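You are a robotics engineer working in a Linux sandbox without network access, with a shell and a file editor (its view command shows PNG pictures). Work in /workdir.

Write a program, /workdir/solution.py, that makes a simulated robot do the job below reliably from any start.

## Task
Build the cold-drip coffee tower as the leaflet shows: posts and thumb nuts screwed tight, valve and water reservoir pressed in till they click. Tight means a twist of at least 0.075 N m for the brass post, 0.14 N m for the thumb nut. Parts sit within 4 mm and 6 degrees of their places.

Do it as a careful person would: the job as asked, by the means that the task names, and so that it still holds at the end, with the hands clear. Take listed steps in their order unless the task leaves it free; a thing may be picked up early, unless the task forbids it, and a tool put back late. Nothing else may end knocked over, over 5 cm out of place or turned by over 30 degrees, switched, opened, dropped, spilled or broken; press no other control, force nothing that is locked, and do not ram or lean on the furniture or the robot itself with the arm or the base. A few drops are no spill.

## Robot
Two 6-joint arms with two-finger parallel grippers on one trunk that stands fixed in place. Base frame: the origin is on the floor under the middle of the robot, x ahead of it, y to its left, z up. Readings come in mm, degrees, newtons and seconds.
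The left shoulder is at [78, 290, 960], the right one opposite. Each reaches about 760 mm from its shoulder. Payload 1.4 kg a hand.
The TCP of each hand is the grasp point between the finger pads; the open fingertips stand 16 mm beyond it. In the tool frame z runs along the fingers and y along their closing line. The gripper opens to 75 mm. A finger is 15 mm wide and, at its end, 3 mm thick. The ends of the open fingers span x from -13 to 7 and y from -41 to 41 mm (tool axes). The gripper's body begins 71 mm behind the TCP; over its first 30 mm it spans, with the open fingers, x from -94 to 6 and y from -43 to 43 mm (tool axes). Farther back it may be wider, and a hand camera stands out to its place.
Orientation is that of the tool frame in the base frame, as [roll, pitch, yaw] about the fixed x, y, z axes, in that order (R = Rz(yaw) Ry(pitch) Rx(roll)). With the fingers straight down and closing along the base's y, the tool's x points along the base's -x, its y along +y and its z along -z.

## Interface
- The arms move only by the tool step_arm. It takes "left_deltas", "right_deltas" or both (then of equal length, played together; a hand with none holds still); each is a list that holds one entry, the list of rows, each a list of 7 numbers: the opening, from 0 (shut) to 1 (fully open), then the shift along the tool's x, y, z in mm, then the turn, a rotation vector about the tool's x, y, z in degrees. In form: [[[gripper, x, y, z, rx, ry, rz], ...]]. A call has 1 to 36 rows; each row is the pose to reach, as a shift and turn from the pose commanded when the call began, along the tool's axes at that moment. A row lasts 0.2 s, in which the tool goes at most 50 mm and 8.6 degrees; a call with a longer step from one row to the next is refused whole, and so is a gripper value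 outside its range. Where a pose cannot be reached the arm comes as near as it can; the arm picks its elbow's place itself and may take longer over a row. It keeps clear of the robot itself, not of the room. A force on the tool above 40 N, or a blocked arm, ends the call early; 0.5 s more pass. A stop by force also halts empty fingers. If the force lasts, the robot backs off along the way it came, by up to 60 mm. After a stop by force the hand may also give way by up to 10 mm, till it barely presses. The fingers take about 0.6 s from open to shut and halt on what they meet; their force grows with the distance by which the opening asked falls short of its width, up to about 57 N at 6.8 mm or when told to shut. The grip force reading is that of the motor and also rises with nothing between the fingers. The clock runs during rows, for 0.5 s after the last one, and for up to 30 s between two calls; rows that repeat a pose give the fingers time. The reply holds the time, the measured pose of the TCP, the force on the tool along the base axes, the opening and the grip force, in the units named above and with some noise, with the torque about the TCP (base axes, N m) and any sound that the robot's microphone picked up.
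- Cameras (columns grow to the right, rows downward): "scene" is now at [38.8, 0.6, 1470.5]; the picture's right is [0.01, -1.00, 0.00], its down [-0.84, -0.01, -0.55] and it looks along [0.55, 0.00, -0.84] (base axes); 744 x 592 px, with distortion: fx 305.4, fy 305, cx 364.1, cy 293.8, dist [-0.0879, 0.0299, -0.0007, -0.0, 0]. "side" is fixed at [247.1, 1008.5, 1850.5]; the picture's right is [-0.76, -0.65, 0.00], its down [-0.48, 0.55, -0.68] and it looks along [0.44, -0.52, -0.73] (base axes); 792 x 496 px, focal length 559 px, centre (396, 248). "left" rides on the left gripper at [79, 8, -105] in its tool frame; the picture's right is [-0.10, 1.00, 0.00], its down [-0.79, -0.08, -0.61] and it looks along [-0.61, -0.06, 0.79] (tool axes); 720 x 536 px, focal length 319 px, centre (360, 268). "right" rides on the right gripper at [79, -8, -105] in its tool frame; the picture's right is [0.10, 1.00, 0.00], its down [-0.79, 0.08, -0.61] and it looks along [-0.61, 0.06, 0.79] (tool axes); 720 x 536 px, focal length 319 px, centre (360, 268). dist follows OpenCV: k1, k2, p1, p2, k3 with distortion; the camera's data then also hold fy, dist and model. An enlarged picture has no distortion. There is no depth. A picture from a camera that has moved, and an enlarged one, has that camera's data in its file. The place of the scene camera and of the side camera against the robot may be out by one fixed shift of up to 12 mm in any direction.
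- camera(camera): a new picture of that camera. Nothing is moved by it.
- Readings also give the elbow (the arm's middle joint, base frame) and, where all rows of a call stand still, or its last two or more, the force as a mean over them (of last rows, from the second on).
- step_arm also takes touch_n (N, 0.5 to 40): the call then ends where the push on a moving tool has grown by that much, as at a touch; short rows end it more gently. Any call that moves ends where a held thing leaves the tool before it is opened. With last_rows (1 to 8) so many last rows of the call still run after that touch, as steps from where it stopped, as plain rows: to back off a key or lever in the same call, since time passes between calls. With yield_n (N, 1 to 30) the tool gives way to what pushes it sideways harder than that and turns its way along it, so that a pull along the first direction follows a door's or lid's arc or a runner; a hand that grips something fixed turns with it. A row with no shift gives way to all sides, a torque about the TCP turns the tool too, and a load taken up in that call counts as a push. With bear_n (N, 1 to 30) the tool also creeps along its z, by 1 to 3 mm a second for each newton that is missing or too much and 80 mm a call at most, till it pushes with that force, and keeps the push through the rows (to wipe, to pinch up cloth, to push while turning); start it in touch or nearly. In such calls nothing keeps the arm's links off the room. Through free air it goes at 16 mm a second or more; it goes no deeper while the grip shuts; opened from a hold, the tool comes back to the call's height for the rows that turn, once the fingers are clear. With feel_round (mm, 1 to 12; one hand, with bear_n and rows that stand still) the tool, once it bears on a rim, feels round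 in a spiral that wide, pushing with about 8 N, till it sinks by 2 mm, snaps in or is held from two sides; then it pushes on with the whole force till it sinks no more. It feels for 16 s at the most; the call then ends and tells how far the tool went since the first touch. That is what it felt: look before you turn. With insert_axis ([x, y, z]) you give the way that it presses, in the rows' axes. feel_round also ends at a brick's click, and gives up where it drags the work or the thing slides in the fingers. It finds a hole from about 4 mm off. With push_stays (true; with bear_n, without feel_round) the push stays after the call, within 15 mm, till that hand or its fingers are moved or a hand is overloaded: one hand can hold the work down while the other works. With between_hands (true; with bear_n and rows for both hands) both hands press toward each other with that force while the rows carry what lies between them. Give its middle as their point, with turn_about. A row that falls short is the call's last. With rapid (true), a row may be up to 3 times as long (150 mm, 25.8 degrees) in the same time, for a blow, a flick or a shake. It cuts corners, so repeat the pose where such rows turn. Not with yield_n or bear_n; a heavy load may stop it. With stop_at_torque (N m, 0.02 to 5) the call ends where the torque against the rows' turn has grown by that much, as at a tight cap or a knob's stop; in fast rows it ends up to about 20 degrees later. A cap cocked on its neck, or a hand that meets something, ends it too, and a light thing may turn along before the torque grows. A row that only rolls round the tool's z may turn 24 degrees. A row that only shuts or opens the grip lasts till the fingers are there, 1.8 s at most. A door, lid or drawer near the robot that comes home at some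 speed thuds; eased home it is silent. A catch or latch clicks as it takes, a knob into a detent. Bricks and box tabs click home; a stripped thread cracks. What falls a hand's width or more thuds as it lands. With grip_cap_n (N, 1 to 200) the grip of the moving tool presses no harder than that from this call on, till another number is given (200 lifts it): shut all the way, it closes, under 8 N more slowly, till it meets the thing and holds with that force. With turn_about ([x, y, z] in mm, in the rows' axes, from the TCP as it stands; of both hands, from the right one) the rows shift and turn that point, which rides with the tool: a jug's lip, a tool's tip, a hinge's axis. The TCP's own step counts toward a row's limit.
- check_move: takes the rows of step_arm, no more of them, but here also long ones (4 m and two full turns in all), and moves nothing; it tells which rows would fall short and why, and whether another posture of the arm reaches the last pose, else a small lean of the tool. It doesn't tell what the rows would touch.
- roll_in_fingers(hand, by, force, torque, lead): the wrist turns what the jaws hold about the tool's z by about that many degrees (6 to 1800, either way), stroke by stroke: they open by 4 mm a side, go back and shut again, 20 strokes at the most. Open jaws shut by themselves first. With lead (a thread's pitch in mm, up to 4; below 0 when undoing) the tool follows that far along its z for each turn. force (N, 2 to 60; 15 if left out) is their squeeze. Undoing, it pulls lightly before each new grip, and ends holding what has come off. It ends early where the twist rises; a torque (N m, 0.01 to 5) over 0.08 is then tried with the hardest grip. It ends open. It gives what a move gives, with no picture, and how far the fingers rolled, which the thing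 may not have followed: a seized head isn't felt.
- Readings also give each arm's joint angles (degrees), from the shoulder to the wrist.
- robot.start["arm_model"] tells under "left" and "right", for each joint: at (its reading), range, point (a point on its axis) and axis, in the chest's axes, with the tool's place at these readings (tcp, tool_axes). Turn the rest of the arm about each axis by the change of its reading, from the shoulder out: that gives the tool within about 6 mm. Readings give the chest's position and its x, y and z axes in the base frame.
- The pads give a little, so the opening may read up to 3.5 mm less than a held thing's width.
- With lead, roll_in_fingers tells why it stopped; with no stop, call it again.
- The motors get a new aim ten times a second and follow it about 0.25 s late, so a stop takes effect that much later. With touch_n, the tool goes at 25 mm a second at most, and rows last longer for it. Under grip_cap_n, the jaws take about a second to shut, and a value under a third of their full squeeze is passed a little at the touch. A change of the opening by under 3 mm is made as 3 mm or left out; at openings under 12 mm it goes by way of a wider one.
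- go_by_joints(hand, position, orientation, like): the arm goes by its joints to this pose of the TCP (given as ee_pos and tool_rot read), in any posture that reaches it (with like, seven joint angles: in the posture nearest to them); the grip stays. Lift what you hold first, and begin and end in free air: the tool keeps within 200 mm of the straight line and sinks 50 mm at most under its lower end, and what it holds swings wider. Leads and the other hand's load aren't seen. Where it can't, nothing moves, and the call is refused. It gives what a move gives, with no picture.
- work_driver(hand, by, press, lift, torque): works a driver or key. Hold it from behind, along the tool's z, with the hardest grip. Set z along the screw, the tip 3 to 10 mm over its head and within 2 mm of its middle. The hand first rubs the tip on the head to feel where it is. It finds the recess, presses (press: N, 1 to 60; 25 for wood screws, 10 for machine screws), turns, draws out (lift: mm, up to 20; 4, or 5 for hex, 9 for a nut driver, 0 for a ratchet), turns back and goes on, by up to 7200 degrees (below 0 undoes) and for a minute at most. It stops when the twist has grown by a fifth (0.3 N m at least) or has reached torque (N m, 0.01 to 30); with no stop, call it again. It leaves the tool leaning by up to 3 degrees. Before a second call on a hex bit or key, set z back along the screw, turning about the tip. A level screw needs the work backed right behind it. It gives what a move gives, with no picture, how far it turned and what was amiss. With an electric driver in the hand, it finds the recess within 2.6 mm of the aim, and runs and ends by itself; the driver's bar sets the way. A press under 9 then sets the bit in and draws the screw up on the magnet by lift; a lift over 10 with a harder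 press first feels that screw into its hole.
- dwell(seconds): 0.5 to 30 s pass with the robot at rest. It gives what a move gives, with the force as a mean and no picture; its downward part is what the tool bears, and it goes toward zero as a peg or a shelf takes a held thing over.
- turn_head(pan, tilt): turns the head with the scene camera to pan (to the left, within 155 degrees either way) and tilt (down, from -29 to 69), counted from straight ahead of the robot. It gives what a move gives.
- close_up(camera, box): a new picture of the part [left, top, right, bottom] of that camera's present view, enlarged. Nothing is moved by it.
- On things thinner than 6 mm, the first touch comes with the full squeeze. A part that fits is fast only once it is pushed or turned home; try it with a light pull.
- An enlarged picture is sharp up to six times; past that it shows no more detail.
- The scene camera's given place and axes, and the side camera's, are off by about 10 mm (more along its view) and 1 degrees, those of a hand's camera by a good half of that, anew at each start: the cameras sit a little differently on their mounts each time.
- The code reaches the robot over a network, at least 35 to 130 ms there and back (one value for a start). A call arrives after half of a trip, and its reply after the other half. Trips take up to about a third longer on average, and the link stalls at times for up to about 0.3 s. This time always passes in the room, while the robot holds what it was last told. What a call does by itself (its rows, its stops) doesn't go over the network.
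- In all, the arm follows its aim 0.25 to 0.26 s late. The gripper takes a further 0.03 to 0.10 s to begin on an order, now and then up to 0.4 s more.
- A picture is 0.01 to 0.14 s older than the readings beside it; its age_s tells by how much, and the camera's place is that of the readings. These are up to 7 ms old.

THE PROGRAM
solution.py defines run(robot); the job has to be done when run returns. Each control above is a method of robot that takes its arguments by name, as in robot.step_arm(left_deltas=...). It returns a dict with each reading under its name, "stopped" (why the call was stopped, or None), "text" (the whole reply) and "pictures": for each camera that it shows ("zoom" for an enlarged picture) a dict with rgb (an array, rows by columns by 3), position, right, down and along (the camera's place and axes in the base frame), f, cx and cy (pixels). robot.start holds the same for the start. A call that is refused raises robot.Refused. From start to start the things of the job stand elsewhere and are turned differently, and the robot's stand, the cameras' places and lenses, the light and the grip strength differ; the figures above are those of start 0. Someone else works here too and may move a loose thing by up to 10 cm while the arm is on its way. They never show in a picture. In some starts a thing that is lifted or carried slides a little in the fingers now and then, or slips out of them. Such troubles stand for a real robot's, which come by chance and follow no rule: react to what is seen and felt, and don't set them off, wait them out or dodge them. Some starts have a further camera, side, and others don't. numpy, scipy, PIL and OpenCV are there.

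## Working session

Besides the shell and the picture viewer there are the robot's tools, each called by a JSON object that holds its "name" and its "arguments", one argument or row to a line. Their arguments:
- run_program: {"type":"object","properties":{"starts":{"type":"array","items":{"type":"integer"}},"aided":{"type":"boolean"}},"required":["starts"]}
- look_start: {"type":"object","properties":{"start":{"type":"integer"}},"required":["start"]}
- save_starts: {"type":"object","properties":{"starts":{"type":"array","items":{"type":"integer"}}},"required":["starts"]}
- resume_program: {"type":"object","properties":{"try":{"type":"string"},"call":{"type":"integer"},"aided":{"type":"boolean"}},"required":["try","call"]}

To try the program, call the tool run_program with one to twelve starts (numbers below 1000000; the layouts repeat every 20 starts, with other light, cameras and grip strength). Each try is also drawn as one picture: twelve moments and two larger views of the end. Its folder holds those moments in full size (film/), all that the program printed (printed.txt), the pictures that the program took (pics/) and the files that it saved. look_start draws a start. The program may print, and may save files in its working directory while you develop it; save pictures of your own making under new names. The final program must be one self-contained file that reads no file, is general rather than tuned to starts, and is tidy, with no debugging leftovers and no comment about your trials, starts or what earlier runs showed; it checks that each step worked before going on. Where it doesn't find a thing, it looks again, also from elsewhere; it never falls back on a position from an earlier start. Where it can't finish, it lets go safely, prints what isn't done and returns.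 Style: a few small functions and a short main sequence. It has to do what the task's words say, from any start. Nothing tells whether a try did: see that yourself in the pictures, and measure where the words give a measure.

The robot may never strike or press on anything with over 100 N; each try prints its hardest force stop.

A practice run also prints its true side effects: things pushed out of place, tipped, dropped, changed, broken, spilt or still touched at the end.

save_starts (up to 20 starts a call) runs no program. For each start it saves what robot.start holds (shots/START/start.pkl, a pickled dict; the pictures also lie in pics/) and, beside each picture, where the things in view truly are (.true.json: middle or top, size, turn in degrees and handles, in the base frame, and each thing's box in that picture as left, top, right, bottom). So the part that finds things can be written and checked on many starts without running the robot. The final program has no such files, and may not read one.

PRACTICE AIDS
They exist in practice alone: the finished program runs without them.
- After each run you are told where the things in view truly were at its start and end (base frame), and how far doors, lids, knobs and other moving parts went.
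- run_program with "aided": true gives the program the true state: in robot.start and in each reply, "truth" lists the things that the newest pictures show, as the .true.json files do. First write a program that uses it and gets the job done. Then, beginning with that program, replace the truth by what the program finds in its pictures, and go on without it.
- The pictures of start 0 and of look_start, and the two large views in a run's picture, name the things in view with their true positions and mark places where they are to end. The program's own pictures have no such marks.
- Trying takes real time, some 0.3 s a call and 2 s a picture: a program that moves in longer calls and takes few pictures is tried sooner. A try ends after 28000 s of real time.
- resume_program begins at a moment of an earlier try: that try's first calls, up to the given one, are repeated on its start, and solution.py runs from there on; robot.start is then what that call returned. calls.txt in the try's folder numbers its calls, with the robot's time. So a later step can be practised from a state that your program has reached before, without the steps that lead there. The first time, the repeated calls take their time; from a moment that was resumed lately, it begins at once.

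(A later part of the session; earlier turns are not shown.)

```bash
cd /workdir; ls dev dev/src runs; wc -l dev/src/*.py
```

```text
dev:
__pycache__
ba.py
build.sh
cal_006_start1.pkl
cal_006_start10.pkl
cal_006_start13.pkl
collect.py
dv.py
exp1.py
kin.py
kin0.py
lab.py
mv.sh
src
t1.py
t10.py
t11.py
t12.py
t13.py
t14.py
t15.py
t2.py
t3.py
t4.py
t5.py
t6.py
t7.py
t8.py
t9.py
tile.py
tower.py
truths.py

dev/src:
10_geometry.py
20_solids.py
25_parts.py
30_vision.py
40_arm.py
45_cell.py
50_grips.py
70_steps.py

runs:
002_start0
003_start0
004_start6
005_start13
006_start1
006_start10
006_start13
007_start13
008_start13
009_start13
010_start13
011_start13
012_start13
013_start13
014_start13
015_start13
  167 dev/src/10_geometry.py
  214 dev/src/20_solids.py
   69 dev/src/25_parts.py
  185 dev/src/30_vision.py
  172 dev/src/40_arm.py
  113 dev/src/45_cell.py
   85 dev/src/50_grips.py
   52 dev/src/70_steps.py
 1057 total
```

```bash
cd /workdir/dev; cat src/00*.py src/10_geometry.py src/20_solids.py
```

```text
"""Builds the cold-drip coffee tower. Lengths are in mm, angles in degrees, forces in N.

Every part is a known solid whose edges are fitted to the pictures. The same fit tells where
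the hands truly are, so each grasp and each insertion is lined up by sight and checked by sight.
"""
import collections
import contextlib
import functools
import itertools

import cv2
import numpy as np
from scipy.optimize import least_squares
from scipy.spatial import ConvexHull
from scipy.spatial.transform import Rotation

TABLE = 740.0
UP = np.array([0.0, 0.0, 1.0])
DICE = np.random.default_rng(0)


class Trouble(Exception):
    """A step did not work out."""


# ---------------------------------------------------------------- geometry

def unit(v):
    v = np.asarray(v, float)
    return v / np.maximum(np.linalg.norm(v, axis=-1, keepdims=True), 1e-12)


def length(v):
    return np.linalg.norm(v, axis=-1)


def turn(vector):
    """Rotation matrix of a rotation vector."""
    return cv2.Rodrigues(np.radians(np.asarray(vector, float)))[0]


def turn_vector(R):
    return Rotation.from_matrix(R[..., :3, :3]).as_rotvec(degrees=True)


def rot(axis, angle):
    return turn(np.eye(3)["xyz".index(axis)] * angle)


def pose(R=np.eye(3), p=(0, 0, 0)):
    T = np.eye(4)
    T[:3, :3], T[:3, 3] = R, p
    return T


def shift(*p):
    return pose(p=np.ravel(p))


def inv(T):
    return pose(T[:3, :3].T, -T[:3, :3].T @ T[:3, 3])


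def apply(T, points):
    return np.asarray(points, float) @ T[:3, :3].T + T[:3, 3]


def about(point, R):
    """The rotation R about a point."""
    return pose(R, point - R @ point)


def blend(A, B, share):
    R = turn(share * turn_vector(B[:3, :3] @ A[:3, :3].T)) @ A[:3, :3]
    return pose(R, A[:3, 3] + share * (B[:3, 3] - A[:3, 3]))


def angle_between(a, b):
    return np.degrees(np.arccos(np.clip(unit(a) @ unit(b), -1, 1)))


def swing(a, b):
    """The smallest rotation that takes direction a to direction b."""
    return turn(unit(np.cross(a, b)) * angle_between(a, b))


def bearing(v):
    return np.degrees(np.arctan2(v[1], v[0]))


def wrap(angle, period=360):
    return (angle + period / 2) % period - period / 2


# ---------------------------------------------------------------- arm kinematics

JOINT_LOW = np.array([-148, -88, 2, -88, 2, -118.0])
JOINT_HIGH = np.array([173, 118, 175, 88, 178, 118.0])
JOINT_LEVERS = np.array([10, 10, 8, 5, 4, 2.5])  # about the most mm that the hand moves for a degree
UPPER_ARM, FOREARM, WRIST_LINK = 264.0, np.array([245.0, 0, 60.0]), 74.0
WRIST_IN_TOOL = np.array([-44.0, 0, -166.3])
FLANGE = pose(rot("y", 90)) @ shift(-WRIST_IN_TOOL)
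CAMERA_IN_TOOL = np.array([79.5, 0, -104.8])


def arm_root(side):
    return np.array([60.0, 300.0 * side, 960.0])


def link_frames(side, q):
    """Frames of the six links and of the tool; side is 1 for left, -1 for right."""
    steps = [("z", -side * q[0], arm_root(side)), ("y", q[1], (20, 0, 0)),
             ("y", q[2] - 90, (0, 0, UPPER_ARM)), ("y", q[3], FOREARM),
             ("z", side * (q[4] - 90), (WRIST_LINK, 0, 0)), ("x", -side * q[5], (0, 0, 0))]
    links = [pose(rot(axis, angle), offset) for axis, angle, offset in steps] + [FLANGE]
    return list(itertools.accumulate(links, np.matmul))


def forward(side, q):
    return link_frames(side, q)[-1]


def joint_axes(side, frames):
    signed = zip(frames, (2, 1, 1, 1, 2, 0), (-side, 1, 1, 1, side, -side))
    return np.array([sign * F[:3, k] for F, k, sign in signed])


def jacobian(side, q, point=None):
    """Shift of a point on the tool (mm) and its turn (radians), per radian of each joint."""
    frames = link_frames(side, q)
    axes = joint_axes(side, frames)
    point = frames[-1][:3, 3] if point is None else point
    return np.vstack([np.cross(axes, point - np.array(frames)[:6, :3, 3]).T, axes.T])


def inverse(side, T):
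    """Joint angles for a tool pose, or None when it is out of reach."""
    wrist = apply(T, WRIST_IN_TOOL) - arm_root(side)
    L = rot("z", -bearing(wrist)) @ T[:3, :3] @ FLANGE[:3, :3].T
    pitch, yaw = np.arctan2(-L[2, 0], L[0, 0]), np.arcsin(np.clip(L[1, 0], -1, 1))
    r = length(wrist[:2]) - 20 - WRIST_LINK * np.cos(pitch)
    z = wrist[2] + WRIST_LINK * np.sin(pitch)
    a, b, d = UPPER_ARM, length(FOREARM), np.hypot(r, z)
    if not a - b < d < a + b:
        return None
    shoulder = np.arctan2(r, z) - np.arccos((a * a + d * d - b * b) / (2 * a * d))
    elbow = np.arccos((d * d - a * a - b * b) / (2 * a * b)) + np.arctan2(FOREARM[2], FOREARM[0])
    q = [0, shoulder, elbow, pitch - shoulder - elbow, side * yaw, side * np.arctan2(L[1, 2], L[1, 1])]
    return np.degrees(q) + [-side * bearing(wrist), 0, 0, 90, 90, 0]


def joint_margin(q):
    """How far a posture is from the joint limits and from the stretched arm."""
    return -99.0 if q is None else min((q - JOINT_LOW).min(), (JOINT_HIGH - q).min(), (q[2] - 22) / 2)


def densely(postures, step):
    """The postures, with more between them about every step mm."""
    legs = [np.linspace(a, b, int(length((b - a) * JOINT_LEVERS) / step) + 2)[1:] for a, b in zip(postures, postures[1:])]
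    return np.vstack([postures[0]] + legs)


def tool_pose(p, heading, dip, roll=0):
    """The tool at p, pointing toward a heading and dip degrees below the horizontal."""
    return pose(rot("z", heading) @ rot("y", 90 + dip) @ rot("z", roll), p)


# ---------------------------------------------------------------- solids

class Solid:
    """A flat figure (an outline, then its holes) swept into space, with a signed distance map."""

    def __init__(self, loops, at):
        self.loops, self.at = [np.array(loop, float) for loop in loops], at
        low, high = self.loops[0].min(0), self.loops[0].max(0)
        self.cell = max(0.2, (high - low).max() / 600)
        self.corner = low - 12
        mask = np.zeros(np.ceil((high + 12 - self.corner) / self.cell).astype(int)[::-1], np.uint8)
        for k, loop in enumerate(self.loops):
            cv2.fillPoly(mask, [np.round((loop - self.corner) / self.cell).astype(np.int32)], int(k == 0))
        outside, inside = (cv2.distanceTransform(m, cv2.DIST_L2, 5) for m in (1 - mask, mask))
        self.field = (outside - np.maximum(inside - 1, 0)) * self.cell

    def flat_distance(self, a, b):
        u, v = (a - self.corner[0]) / self.cell, (b - self.corner[1]) / self.cell
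        cu, cv = np.clip(u, 0, self.field.shape[1] - 1), np.clip(v, 0, self.field.shape[0] - 1)
        near = self.field[(cv + 0.5).astype(int), (cu + 0.5).astype(int)]
        return near + np.hypot(u - cu, v - cv) * self.cell


def along(a, b, step):
    """Evenly spread points between a and b, with the line's direction at each."""
    n = int(length(np.subtract(b, a)) / step + 0.6)
    points = a + np.outer((np.arange(n) + 0.5) / max(n, 1), np.subtract(b, a))
    return np.hstack([points, np.tile(unit(np.subtract(b, a)), (n, 1))])


def corners(loop):
    """Each vertex of a loop with the one after it, and whether the loop bends sharply there."""
    for before, here, after in zip(np.roll(loop, 1, 0), loop, np.roll(loop, -1, 0)):
        yield here, after, angle_between(here - before, after - here) > 32


class Lathe(Solid):
    """A solid of revolution about z; the profile (radius, height) runs anticlockwise."""

    def __init__(self, profile, at=np.eye(4)):
        super().__init__([profile], at)
        (_, z0), (r, z1) = self.loops[0].min(0), self.loops[0].max(0)
        self.box = np.array([[-r, -r, z0], [r, r, z1]])

    def distance(self, P):
        return self.flat_distance(np.hypot(P[..., 0], P[..., 1]), P[..., 2])

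    def edges(self, eye, step):
        """Rows of point and tangent on the rims, and on the outline as seen from the eye."""
        rows = []
        for (r, z), (r2, z2), sharp in corners(self.loops[0]):
            if sharp and r > 1:
                a = np.linspace(0, 2 * np.pi, max(10, int(6.3 * r / step)), endpoint=False)
                rows.append(np.c_[r * np.cos(a), r * np.sin(a), z + 0 * a, -np.sin(a), np.cos(a), 0 * a])
            if z2 != z and max(r, r2) > 1:
                cosine = (r + (r2 - r) / (z2 - z) * (eye[2] - z)) / max(length(eye[:2]), 1e-6)
                for sign in (-1, 1) if abs(cosine) < 1 else ():
                    a = np.arctan2(eye[1], eye[0]) + sign * np.arccos(cosine)
                    ray = np.array([np.cos(a), np.sin(a), 0])
                    rows.append(along(r * ray + z * UP, r2 * ray + z2 * UP, step * 0.7))
        return np.vstack(rows)


class Slab(Solid):
    """A flat figure in x and y, extruded from z0 to z1."""

    def __init__(self, loops, z0, z1, at=np.eye(4)):
        super().__init__(loops, at)
        self.box = np.array([[*self.loops[0].min(0), z0], [*self.loops[0].max(0), z1]])

    def distance(self, P):
        a = self.flat_distance(P[..., 0], P[..., 1])
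        b = np.maximum(self.box[0, 2] - P[..., 2], P[..., 2] - self.box[1, 2])
        return np.minimum(np.maximum(a, b), 0) + np.hypot(np.maximum(a, 0), np.maximum(b, 0))

    def edges(self, eye, step):
        rows, (z0, z1) = [], self.box[:, 2]
        for loop in self.loops:
            closed = np.vstack([loop, loop[:1]])
            run = np.r_[0, np.cumsum(length(np.diff(closed, axis=0)))]
            n = max(12, int(run[-1] / step))
            s = (np.arange(n) + 0.5) * run[-1] / n
            x, y = (np.interp(s, run, closed[:, k]) for k in (0, 1))
            tangent = unit(np.diff(closed, axis=0))[np.searchsorted(run, s) - 1]
            rows += [np.c_[x, y, z + 0 * s, tangent, 0 * s] for z in (z0, z1)]
            rows += [along(np.r_[p, z0], np.r_[p, z1], step) for p, _, sharp in corners(loop) if sharp]
        return np.vstack(rows)


class Hull:
    """A convex solid that only hides things and takes up room."""

    def __init__(self, points):
        self.at, self.planes = np.eye(4), np.unique(ConvexHull(points).equations.round(5), axis=0)
        self.box = np.array([np.min(points, 0), np.max(points, 0)], float)

    def distance(self, P):
        return (P @ self.planes[:, :3].T + self.planes[:, 3]).max(-1)


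class Balls:
    """A cluster of spheres, given as rows of centre and radius."""

    def __init__(self, rows):
        self.at, self.rows = np.eye(4), np.array(rows, float)
        centres, radii = self.rows[:, :3], self.rows[:, 3:]
        self.box = np.array([(centres - radii).min(0), (centres + radii).max(0)])

    def distance(self, P):
        return (length(P[..., None, :] - self.rows[:, :3]) - self.rows[:, 3]).min(-1)


class Wire:
    """A line of edges that takes up no room."""

    def __init__(self, points):
        self.at, self.points = np.eye(4), np.array(points, float)
        self.box = np.array([self.points.min(0), self.points.max(0)])

    def distance(self, P):
        return np.full(P.shape[:-1], np.inf)

    def edges(self, eye, step):
        return np.vstack([along(a, b, step / 2) for a, b in zip(self.points, self.points[1:])])


@functools.cache
def skin(solid):
    """Rows of point and radius that cover a solid's surface, for measuring its distance from others."""
    if isinstance(solid, Balls):
        return solid.rows
    step = np.clip(np.ptp(solid.box, axis=0).prod() ** (1 / 3) / 3, 7, 20)
    axes = [np.linspace(low, high, int((high - low) / step) + 2) for low, high in solid.box.T]
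    P = np.stack(np.meshgrid(*axes), -1).reshape(-1, 3)
    P = P[np.abs(solid.distance(P) - 0.25 * step) < 0.5 * step]
    for _ in range(4):
        normal = unit(np.stack([solid.distance(P + d) - solid.distance(P - d) for d in np.eye(3) / 2], -1))
        P = P - normal * solid.distance(P)[:, None]
    return np.c_[apply(solid.at, P), np.zeros(len(P))]


def cuboid(x0, x1, y0, y1, z0, z1):
    return list(itertools.product((x0, x1), (y0, y1), (z0, z1)))


def arc(x, y, r, a0=0, a1=352.5):
    a = np.radians(np.linspace(a0, a1, int(abs(a1 - a0) / 7.5) + 2))
    return np.c_[x + r * np.cos(a), y + r * np.sin(a)]


def rectangle(x0, x1, y0, y1):
    return [(x0, y0), (x1, y0), (x1, y1), (x0, y1)]


class Body:
    """A rigid thing made of solids. T is its pose in its parent, or in the room if it has none."""

    def __init__(self, name, solids=(), T=None, parent=None):
        self.name, self.solids, self.T, self.parent = name, list(solids), T, parent

    @property
    def world(self):
        return self.T if self.parent is None else self.parent.world @ self.T

    @property
    def middle(self):
        solid = self.solids[0]
        return apply(self.world @ solid.at, solid.box.mean(0))

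    def chain(self):
        return [self] + (self.parent.chain() if self.parent else [])

    def attach(self, parent):
        self.T, self.parent = self.world if parent is None else inv(parent.world) @ self.world, parent

    def skin(self, margin=0):
        rows = np.vstack([skin(solid) for solid in self.solids])
        return np.c_[apply(self.world, rows[:, :3]), rows[:, 3] + margin]

    def distance(self, points, limit=130):
        """Distance of each point from the body, as far as the limit."""
        found, world = np.full(len(points), float(limit)), self.world
        for solid in self.solids:
            P = apply(inv(world @ solid.at), points)
            near = ((P > solid.box[0] - limit) & (P < solid.box[1] + limit)).all(1)
            if near.any():
                found[near] = np.minimum(found[near], solid.distance(P[near]))
        return found

    def edges(self, eye, step):
        rows = []
        for solid in self.solids:
            T = self.world @ solid.at
            local = solid.edges(apply(inv(T), eye), step)
            rows.append(np.hstack([apply(T, local[:, :3]), local[:, 3:] @ T[:3, :3].T]))
        return np.vstack(rows)

    def hides(self, points, eye, margin):
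        """Which of the points lie behind this body, grown by a margin, as seen from the eye."""
        hidden = np.zeros(len(points), bool)
        for solid in self.solids:
            back = inv(self.world @ solid.at)
            P = apply(back, points)
            ray = apply(back, eye) - P
            D = unit(ray) + 1e-9
            ends = (solid.box[:, None] + np.array([-1, 1])[:, None, None] * max(margin, 0) - P) / D
            t0, t1 = np.maximum(ends.min(0).max(1), 0), np.minimum(ends.max(0).min(1), length(ray) - 45)
            hit = np.flatnonzero((t1 > t0) & ~hidden)
            if len(hit):
                t = t0[hit, None] + (t1 - t0)[hit, None] * np.linspace(0.02, 0.99, 40) ** 1.3
                hidden[hit] = solid.distance(P[hit, None] + t[..., None] * D[hit, None]).min(1) < margin
        return hidden

cat: 'src/00*.py': No such file or directory
```

```bash
cd /workdir/dev; cat src/25_parts.py src/30_vision.py
```

```text
# ---------------------------------------------------------------- the parts

POST_SPAN = 75.0
BASE_TOP, BLOCK_TOP = 20.0, 24.0


def shelf(half_width, disc, hole, eye):
    a, r = np.degrees(np.arcsin(half_width / disc)), 9
    half = np.vstack([arc(90 - r, r - half_width, r, -90, 0), arc(90 - r, half_width - r, r, 0, 90),
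                      arc(0, 0, disc, a, 180 - a)])
    holes = [arc(0, 0, hole), arc(POST_SPAN, 0, eye), arc(-POST_SPAN, 0, eye)]
    return [Slab([np.vstack([half, -half])] + holes, 0, 12)]


STUD = [(0, 0), (2.9, 0), (2.9, 10), (2.1, 11), (0, 11)]
SHAPES = {
    "base": [Slab([rectangle(-94.8, 94.8, -49.7, 49.7)], 2.4, BASE_TOP - 0.3),
             Lathe(rectangle(33.8, 37.5, 0, 4.5), shift(0, 0, BASE_TOP)),
             Lathe(STUD, shift(POST_SPAN, 0, BASE_TOP)), Lathe(STUD, shift(-POST_SPAN, 0, BASE_TOP))],
    "block": [Slab([rectangle(-110, 110, -65, 65), arc(-70, 25, 8.5), arc(-75, -40, 7.1)], 0, BLOCK_TOP)],
    "wide shelf": shelf(15, 36, 18.2, 6.2),
    "narrow shelf": shelf(15, 28, 7.2, 3.7),
    "post": [Lathe([(0, 0), (7.9, 0), (7.9, 88), (5.5, 88), (5.5, 204), (2.9, 204), (2.9, 223), (2.1, 224), (0, 224)])],
    "flask": [Lathe([(0, 0), (29.5, 0), (32, 4), (32, 36), (18.7, 59), (19.5, 59), (19.5, 66), (18.7, 66), (22, 75),
                     (19.5, 75), (16.5, 66), (0, 40)])],
    "chamber": [Lathe([(0, 0), (16, 0), (17.5, 1.5), (17.5, 15), (26, 15), (26, 66), (23, 66), (23, 19), (0, 19)])],
    "filter": [Lathe([(0, 0), (21.5, 0), (21.5, 4), (2.8, 4), (2.8, 24), (5.5, 24), (5.5, 38), (0, 38)])],
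    "spreader": [Lathe([(0, 0), (21.3, 0), (21.3, 7), (27, 7), (27, 19), (23.4, 19), (23.4, 9), (0, 9)])],
    "nut": [Lathe([(0, 0), (10.9, 0), (10.9, 18), (7, 23.6), (0, 23.6)])],
    "valve": [Lathe([(0, 0), (2, 0), (6.5, 8), (6.5, 22), (16, 22), (16, 48), (9.5, 48), (8.2, 46), (8.2, 30), (0, 30)])],
    "reservoir": [Lathe([(0, 0), (7.7, 0), (7.7, 17), (16.6, 17), (29, 33), (29, 85), (26, 85), (26, 35), (0, 22)])],
    "cover": [Lathe([(0, 0), (24.5, 0), (24.5, 7), (30, 7), (30, 12), (8, 12), (8, 27), (6, 29), (0, 29)])],
}


# The furniture, measured from the front left corner of the table top: x into the table, y to the left.
TABLE_TOP = [(0, 0), (0, -546), (594, -1145), (1100, -640), (1100, 0)]
FURNITURE = {
    "table": [Hull([(x, y, z) for x, y in TABLE_TOP for z in (0, -25)])],
    "counter": [Hull(cuboid(27, 1200, -3, 600, -300, 180)), Hull(cuboid(400, 900, 55, 550, 180, 420)),
                Hull(cuboid(55, 115, 150, 285, 180, 355))],
    "leaflet": [Hull([(x + dx, y, z) for x, y in ((386, -7), (401, -430)) for dx, z in ((0, 0), (139, 265), (200, 0))])],
    "stand": [Hull([(x + dx, y, z) for x, y in ((392, -459), (398, -880)) for dx, z in ((0, 0), (50, 265), (190, 0))])],
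}


# ---------------------------------------------------------------- the robot's shape

def finger(side):
    """One finger, with its inner face at y = 0. A section is its z, least and greatest x, and thickness."""
    sections = [(15.5, -7.5, 6.8, 3), (-15, -30, 7, 8), (-37, -47, 7, 18), (-50, -93, 7, 24), (-78, -93, 7, 26)]
    return [Hull([p for z, x0, x1, thick in pair for p in cuboid(x0, x1, 0, side * thick, z, z)])
            for pair in zip(sections, sections[1:])]


FINGER_OUTLINE = np.array([(-45.3, 0.7, -40.1), (-33.5, 1.1, -19.4), (-16.7, 0, -0.1), (-4, 0, 14), (5.9, 0.2, 14.7),
                           (6.7, 2.7, 14.6), (6.8, 7.5, -12.7), (7.1, 16.5, -34.8), (7.4, 23, -51.2)])
FINGERS = [finger(1), finger(-1)]
PALM = [Hull(cuboid(-94, 6, -43, 43, -101, -71)),
        Balls([(x, 0, -118, 13) for x in (0, 20, 40, 60)] + [(87, y, -116, 19) for y in (-7, 7)] + [(-92, 0, -96, 22)])]
LINKS = [[Balls([(0, 0, -45, 50), (20, 0, 0, 52)])],
         [Balls([(0, 0, z, 44) for z in range(44, 264, 44)])],
         [Balls([(0, 0, 0, 52)] + [(x, 0, 60, 40) for x in range(45, 245, 40)])],
         [Balls([(0, 0, 0, 47), (40, 0, 60, 40), (74, 0, 50, 36), (74, 0, 72, 42)])],
         [Balls([(x, 0, 0, 37) for x in (-15, 15, 45)])]]
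TRUNK = [Hull(cuboid(-90, 165, -400, 400, 840, 895)), Hull(cuboid(-100, -20, -40, 40, 890, 1500)),
         Hull(cuboid(-100, 70, -70, 70, 1400, 1520))]


# ---------------------------------------------------------------- fitting edges to pictures

Match = collections.namedtuple("Match", "points share")


def given_pose(picture):
    R = np.array([picture["right"], picture["down"], picture["along"]], float).T
    return pose(Rotation.from_matrix(R).as_matrix(), picture["position"])


def lookup(image, u, v):
    return cv2.remap(image, np.float32(u), np.float32(v), cv2.INTER_LINEAR, borderMode=cv2.BORDER_REPLICATE)


class View:
    """A picture without distortion, and the camera (a Body) that took it."""

    def __init__(self, picture, camera):
        self.camera, self.f = camera, picture["f"]
        self.centre = np.array([picture["cx"], picture["cy"]]) - 0.5
        self.rgb = np.ascontiguousarray(picture["rgb"], np.uint8)
        self.size = np.array(self.rgb.shape[1::-1])
        lab = cv2.cvtColor(np.float32(self.rgb) / 255, cv2.COLOR_RGB2Lab)
        self.lab = cv2.GaussianBlur(lab, (0, 0), 0.8)
        self.grain = max(np.median(length(np.gradient(self.lab[::4], axis=1))), 0.25)
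        self.levels = {}

    def project(self, points):
        P = apply(inv(self.camera.world), points)
        return self.centre + self.f * P[..., :2] / np.maximum(P[..., 2:], 1.0)

    def scale(self, point):
        """Pixels per mm at a point."""
        return self.f / np.maximum(apply(inv(self.camera.world), point)[..., 2], 20.0)

    def shows(self, points, border=5):
        pixels = self.project(points)
        return ((pixels > border) & (pixels < self.size - border - 1)).all(-1)

    def directions(self, level):
        """Edge direction at each pixel of the reduced picture, as a doubled angle of length 0 to 1."""
        if level not in self.levels:
            lab = cv2.resize(self.lab, None, fx=1 / level, fy=1 / level, interpolation=cv2.INTER_AREA)
            gy, gx = np.gradient(cv2.GaussianBlur(lab, (0, 0), 0.6), axis=(0, 1))
            total = (gx * gx + gy * gy).sum(2) + (1.2 + 1.5 * self.grain) ** 2
            self.levels[level] = np.dstack([(gx * gx - gy * gy).sum(2) / total, (2 * gx * gy).sum(2) / total])
        return self.levels[level]


class Outline:
    """The edges of a body that a view should show, and where the picture has edges near them."""

    def __init__(self, view, body, others):
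        self.view, self.body = view, body
        eye = view.camera.world[:3, 3]
        extent = length(np.ptp(body.solids[0].box, axis=0))
        rows = body.edges(eye, max(3.5 / view.scale(body.middle), 1.0 + extent / 110))
        rows = rows[view.shows(rows[:, :3])]
        rows = rows[~body.hides(rows[:, :3], eye, -0.25)]
        for other in others:
            if other is not body and len(rows):
                rows = rows[~other.hides(rows[:, :3], eye, 0.4 if other.name in SHAPES else 1.5)]
        self.local = apply(inv(body.world), rows[:, :3])
        self.pixels = view.project(rows[:, :3])
        self.scale = view.scale(rows[:, :3])
        tangent = unit(view.project(rows[:, :3] + 0.1 * rows[:, 3:]) - self.pixels)
        self.normal = tangent[:, ::-1] * [1, -1]

    def __len__(self):
        return len(self.local)

    def votes(self, reach):
        """How well the edges match for each shift of up to reach pixels, and the grid's step."""
        level = int(np.clip(reach / 12, 1, 4))
        field, n = self.view.directions(level), int(reach / level) + 1
        at = np.round((self.pixels + 0.5) / level - 0.5).astype(int)
        low, high = at.min(0), at.max(0)
        template = np.zeros((*(high - low + 1)[::-1], 2), np.float32)
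        nx, ny = self.normal.T
        np.add.at(template, tuple((at - low).T[::-1]), np.c_[nx * nx - ny * ny, 2 * nx * ny] / len(at))
        padded = cv2.copyMakeBorder(field, n, n + 1, n, n + 1, cv2.BORDER_CONSTANT)
        window = padded[low[1]:high[1] + 2 * n + 1, low[0]:high[0] + 2 * n + 1]
        return cv2.matchTemplate(window, template, cv2.TM_CCORR), level

    def match_whole(self, reach):
        """Aims every edge at the best common shift."""
        score, level = self.votes(max(reach * np.median(self.scale), 4))
        n = len(score) // 2
        offsets = np.stack(np.meshgrid(*[np.arange(-n, n + 1)] * 2), -1)
        best = np.unravel_index(np.argmax(score * (1 - 0.2 * (length(offsets) / n) ** 2)), score.shape)
        self.offsets = (self.normal @ (offsets[best] * level))[:, None]
        self.strength = np.full_like(self.offsets, np.clip(score[best] * 2 - 0.3, 0.01, 1) * min(1, 60 / len(self)))

    def match_each(self, reach):
        """Finds the three strongest picture edges across each edge point."""
        n = int(np.clip(reach * np.median(self.scale), 3, 24)) + 2
        across, strip = np.arange(-n, n + 1), 0
        for slide in (-2, -1, 0, 1, 2):
            at = self.pixels + slide * self.normal[:, ::-1] * [1, -1]
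            strip += lookup(self.view.lab, *(at[:, k, None] + self.normal[:, k, None] * across for k in (0, 1))) / 5
        slope = length(np.gradient(strip, axis=1))
        left, mid, right = slope[:, :-2], slope[:, 1:-1], slope[:, 2:]
        peak = np.where((mid >= left) & (mid > right), mid, 0)
        place = across[1:-1] + 0.5 * (right - left) / np.maximum(2 * mid - left - right, 1e-6)
        best = np.argsort(-peak, axis=1)[:, :3]
        peak = np.take_along_axis(peak, best, 1)
        self.offsets = np.clip(np.take_along_axis(place, best, 1), -n, n)
        self.strength = peak ** 3 / (peak ** 3 + (0.9 + 1.5 * self.view.grain) ** 3)

    def errors(self, slack):
        """World points, their distances (pixels) from the likeliest edges, and the trust in each."""
        points = apply(self.body.world, self.local)
        moved = ((self.view.project(points) - self.pixels) * self.normal).sum(1)
        error = moved[:, None] - self.offsets
        trust = self.strength / (1 + (error / np.hypot(slack * self.scale, 0.7)[:, None]) ** 2) ** 2
        pick = np.arange(len(self)), trust.argmax(1)
        return points, error[pick], trust[pick]

    def gradient(self, points):
        """Change of each error for a shift of its world point."""
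        C = self.view.camera.world
        P = apply(inv(C), points)
        depth = np.maximum(P[:, 2:], 1.0)
        inward = -(self.normal * P[:, :2]).sum(1, keepdims=True) / depth
        return np.hstack([self.normal, inward]) * self.view.f / depth @ C[:3, :3].T


class Unknown:
    """A body's pose as an unknown: it may shift (mm) and turn (degrees) by about spread, in its parent's axes."""

    def __init__(self, body, spread, pivot=None):
        self.body, self.start, self.spread = body, body.T.copy(), np.array(spread, float)
        self.pivot = body.T[:3, 3].copy() if pivot is None else np.array(pivot, float)
        self.value = np.zeros(6)

    def step(self, change):
        self.value += change
        move = self.value * self.spread
        self.body.T = shift(move[:3]) @ about(self.pivot, turn(move[3:])) @ self.start

    def jacobian(self, outline, points, gradient):
        sign = (self.body in outline.body.chain()) - (self.body in outline.view.camera.chain())
        if not sign:
            return np.zeros((len(points), 6))
        F = self.body.parent.world if self.body.parent else np.eye(4)
        lever = points - apply(F, self.pivot + self.value[:3] * self.spread[:3])
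        return sign * self.spread * np.hstack([gradient @ F[:3, :3], np.radians(np.cross(lever, gradient)) @ F[:3, :3]])


def solve(outlines, unknowns, slacks):
    """Robust Gauss-Newton steps, one for each slack (mm), that move the unknowns onto the matched edges."""
    for slack in slacks:
        H = np.eye(6 * len(unknowns))
        b = np.concatenate([u.value for u in unknowns])
        for outline in outlines:
            points, error, trust = outline.errors(slack)
            gradient = outline.gradient(points)
            J = np.hstack([u.jacobian(outline, points, gradient) for u in unknowns])
            weighted = J.T * trust / ((0.5 + 0.5 * slack) ** 2 * outline.scale ** 2 + 1.0)
            H += weighted @ J
            b = b + weighted @ error
        for unknown, change in zip(unknowns, np.linalg.solve(H, -b).reshape(-1, 6)):
            unknown.step(change)


def fit(sightings, unknowns, others, reach):
    """Fits the unknown poses to pairs of view and body; tells how well each body's edges matched."""
    sightings = list(sightings)
    while True:
        outlines = [o for o in (Outline(view, body, others) for view, body in sightings) if len(o) >= 10]
        for outline in outlines:
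            (outline.match_whole if reach > 2.5 else outline.match_each)(reach)
        solve(outlines, unknowns, np.geomspace(reach, reach / 4, 6))
        if reach <= 1.2:
            break
        reach = max(reach / 2.5, 2.5 if reach > 2.5 else 1.2)
    trust = {b: np.concatenate([[]] + [o.errors(0.9)[2] for o in outlines if o.body is b]) for _, b in sightings}
    return {b: Match(len(t), t.sum() / max(len(t), 1)) for b, t in trust.items()}


def agreement(matches):
    """The share of all expected edge points that were found; low if there were few."""
    return sum(m.points * m.share for m in matches.values()) / max(sum(m.points for m in matches.values()), 250)
```

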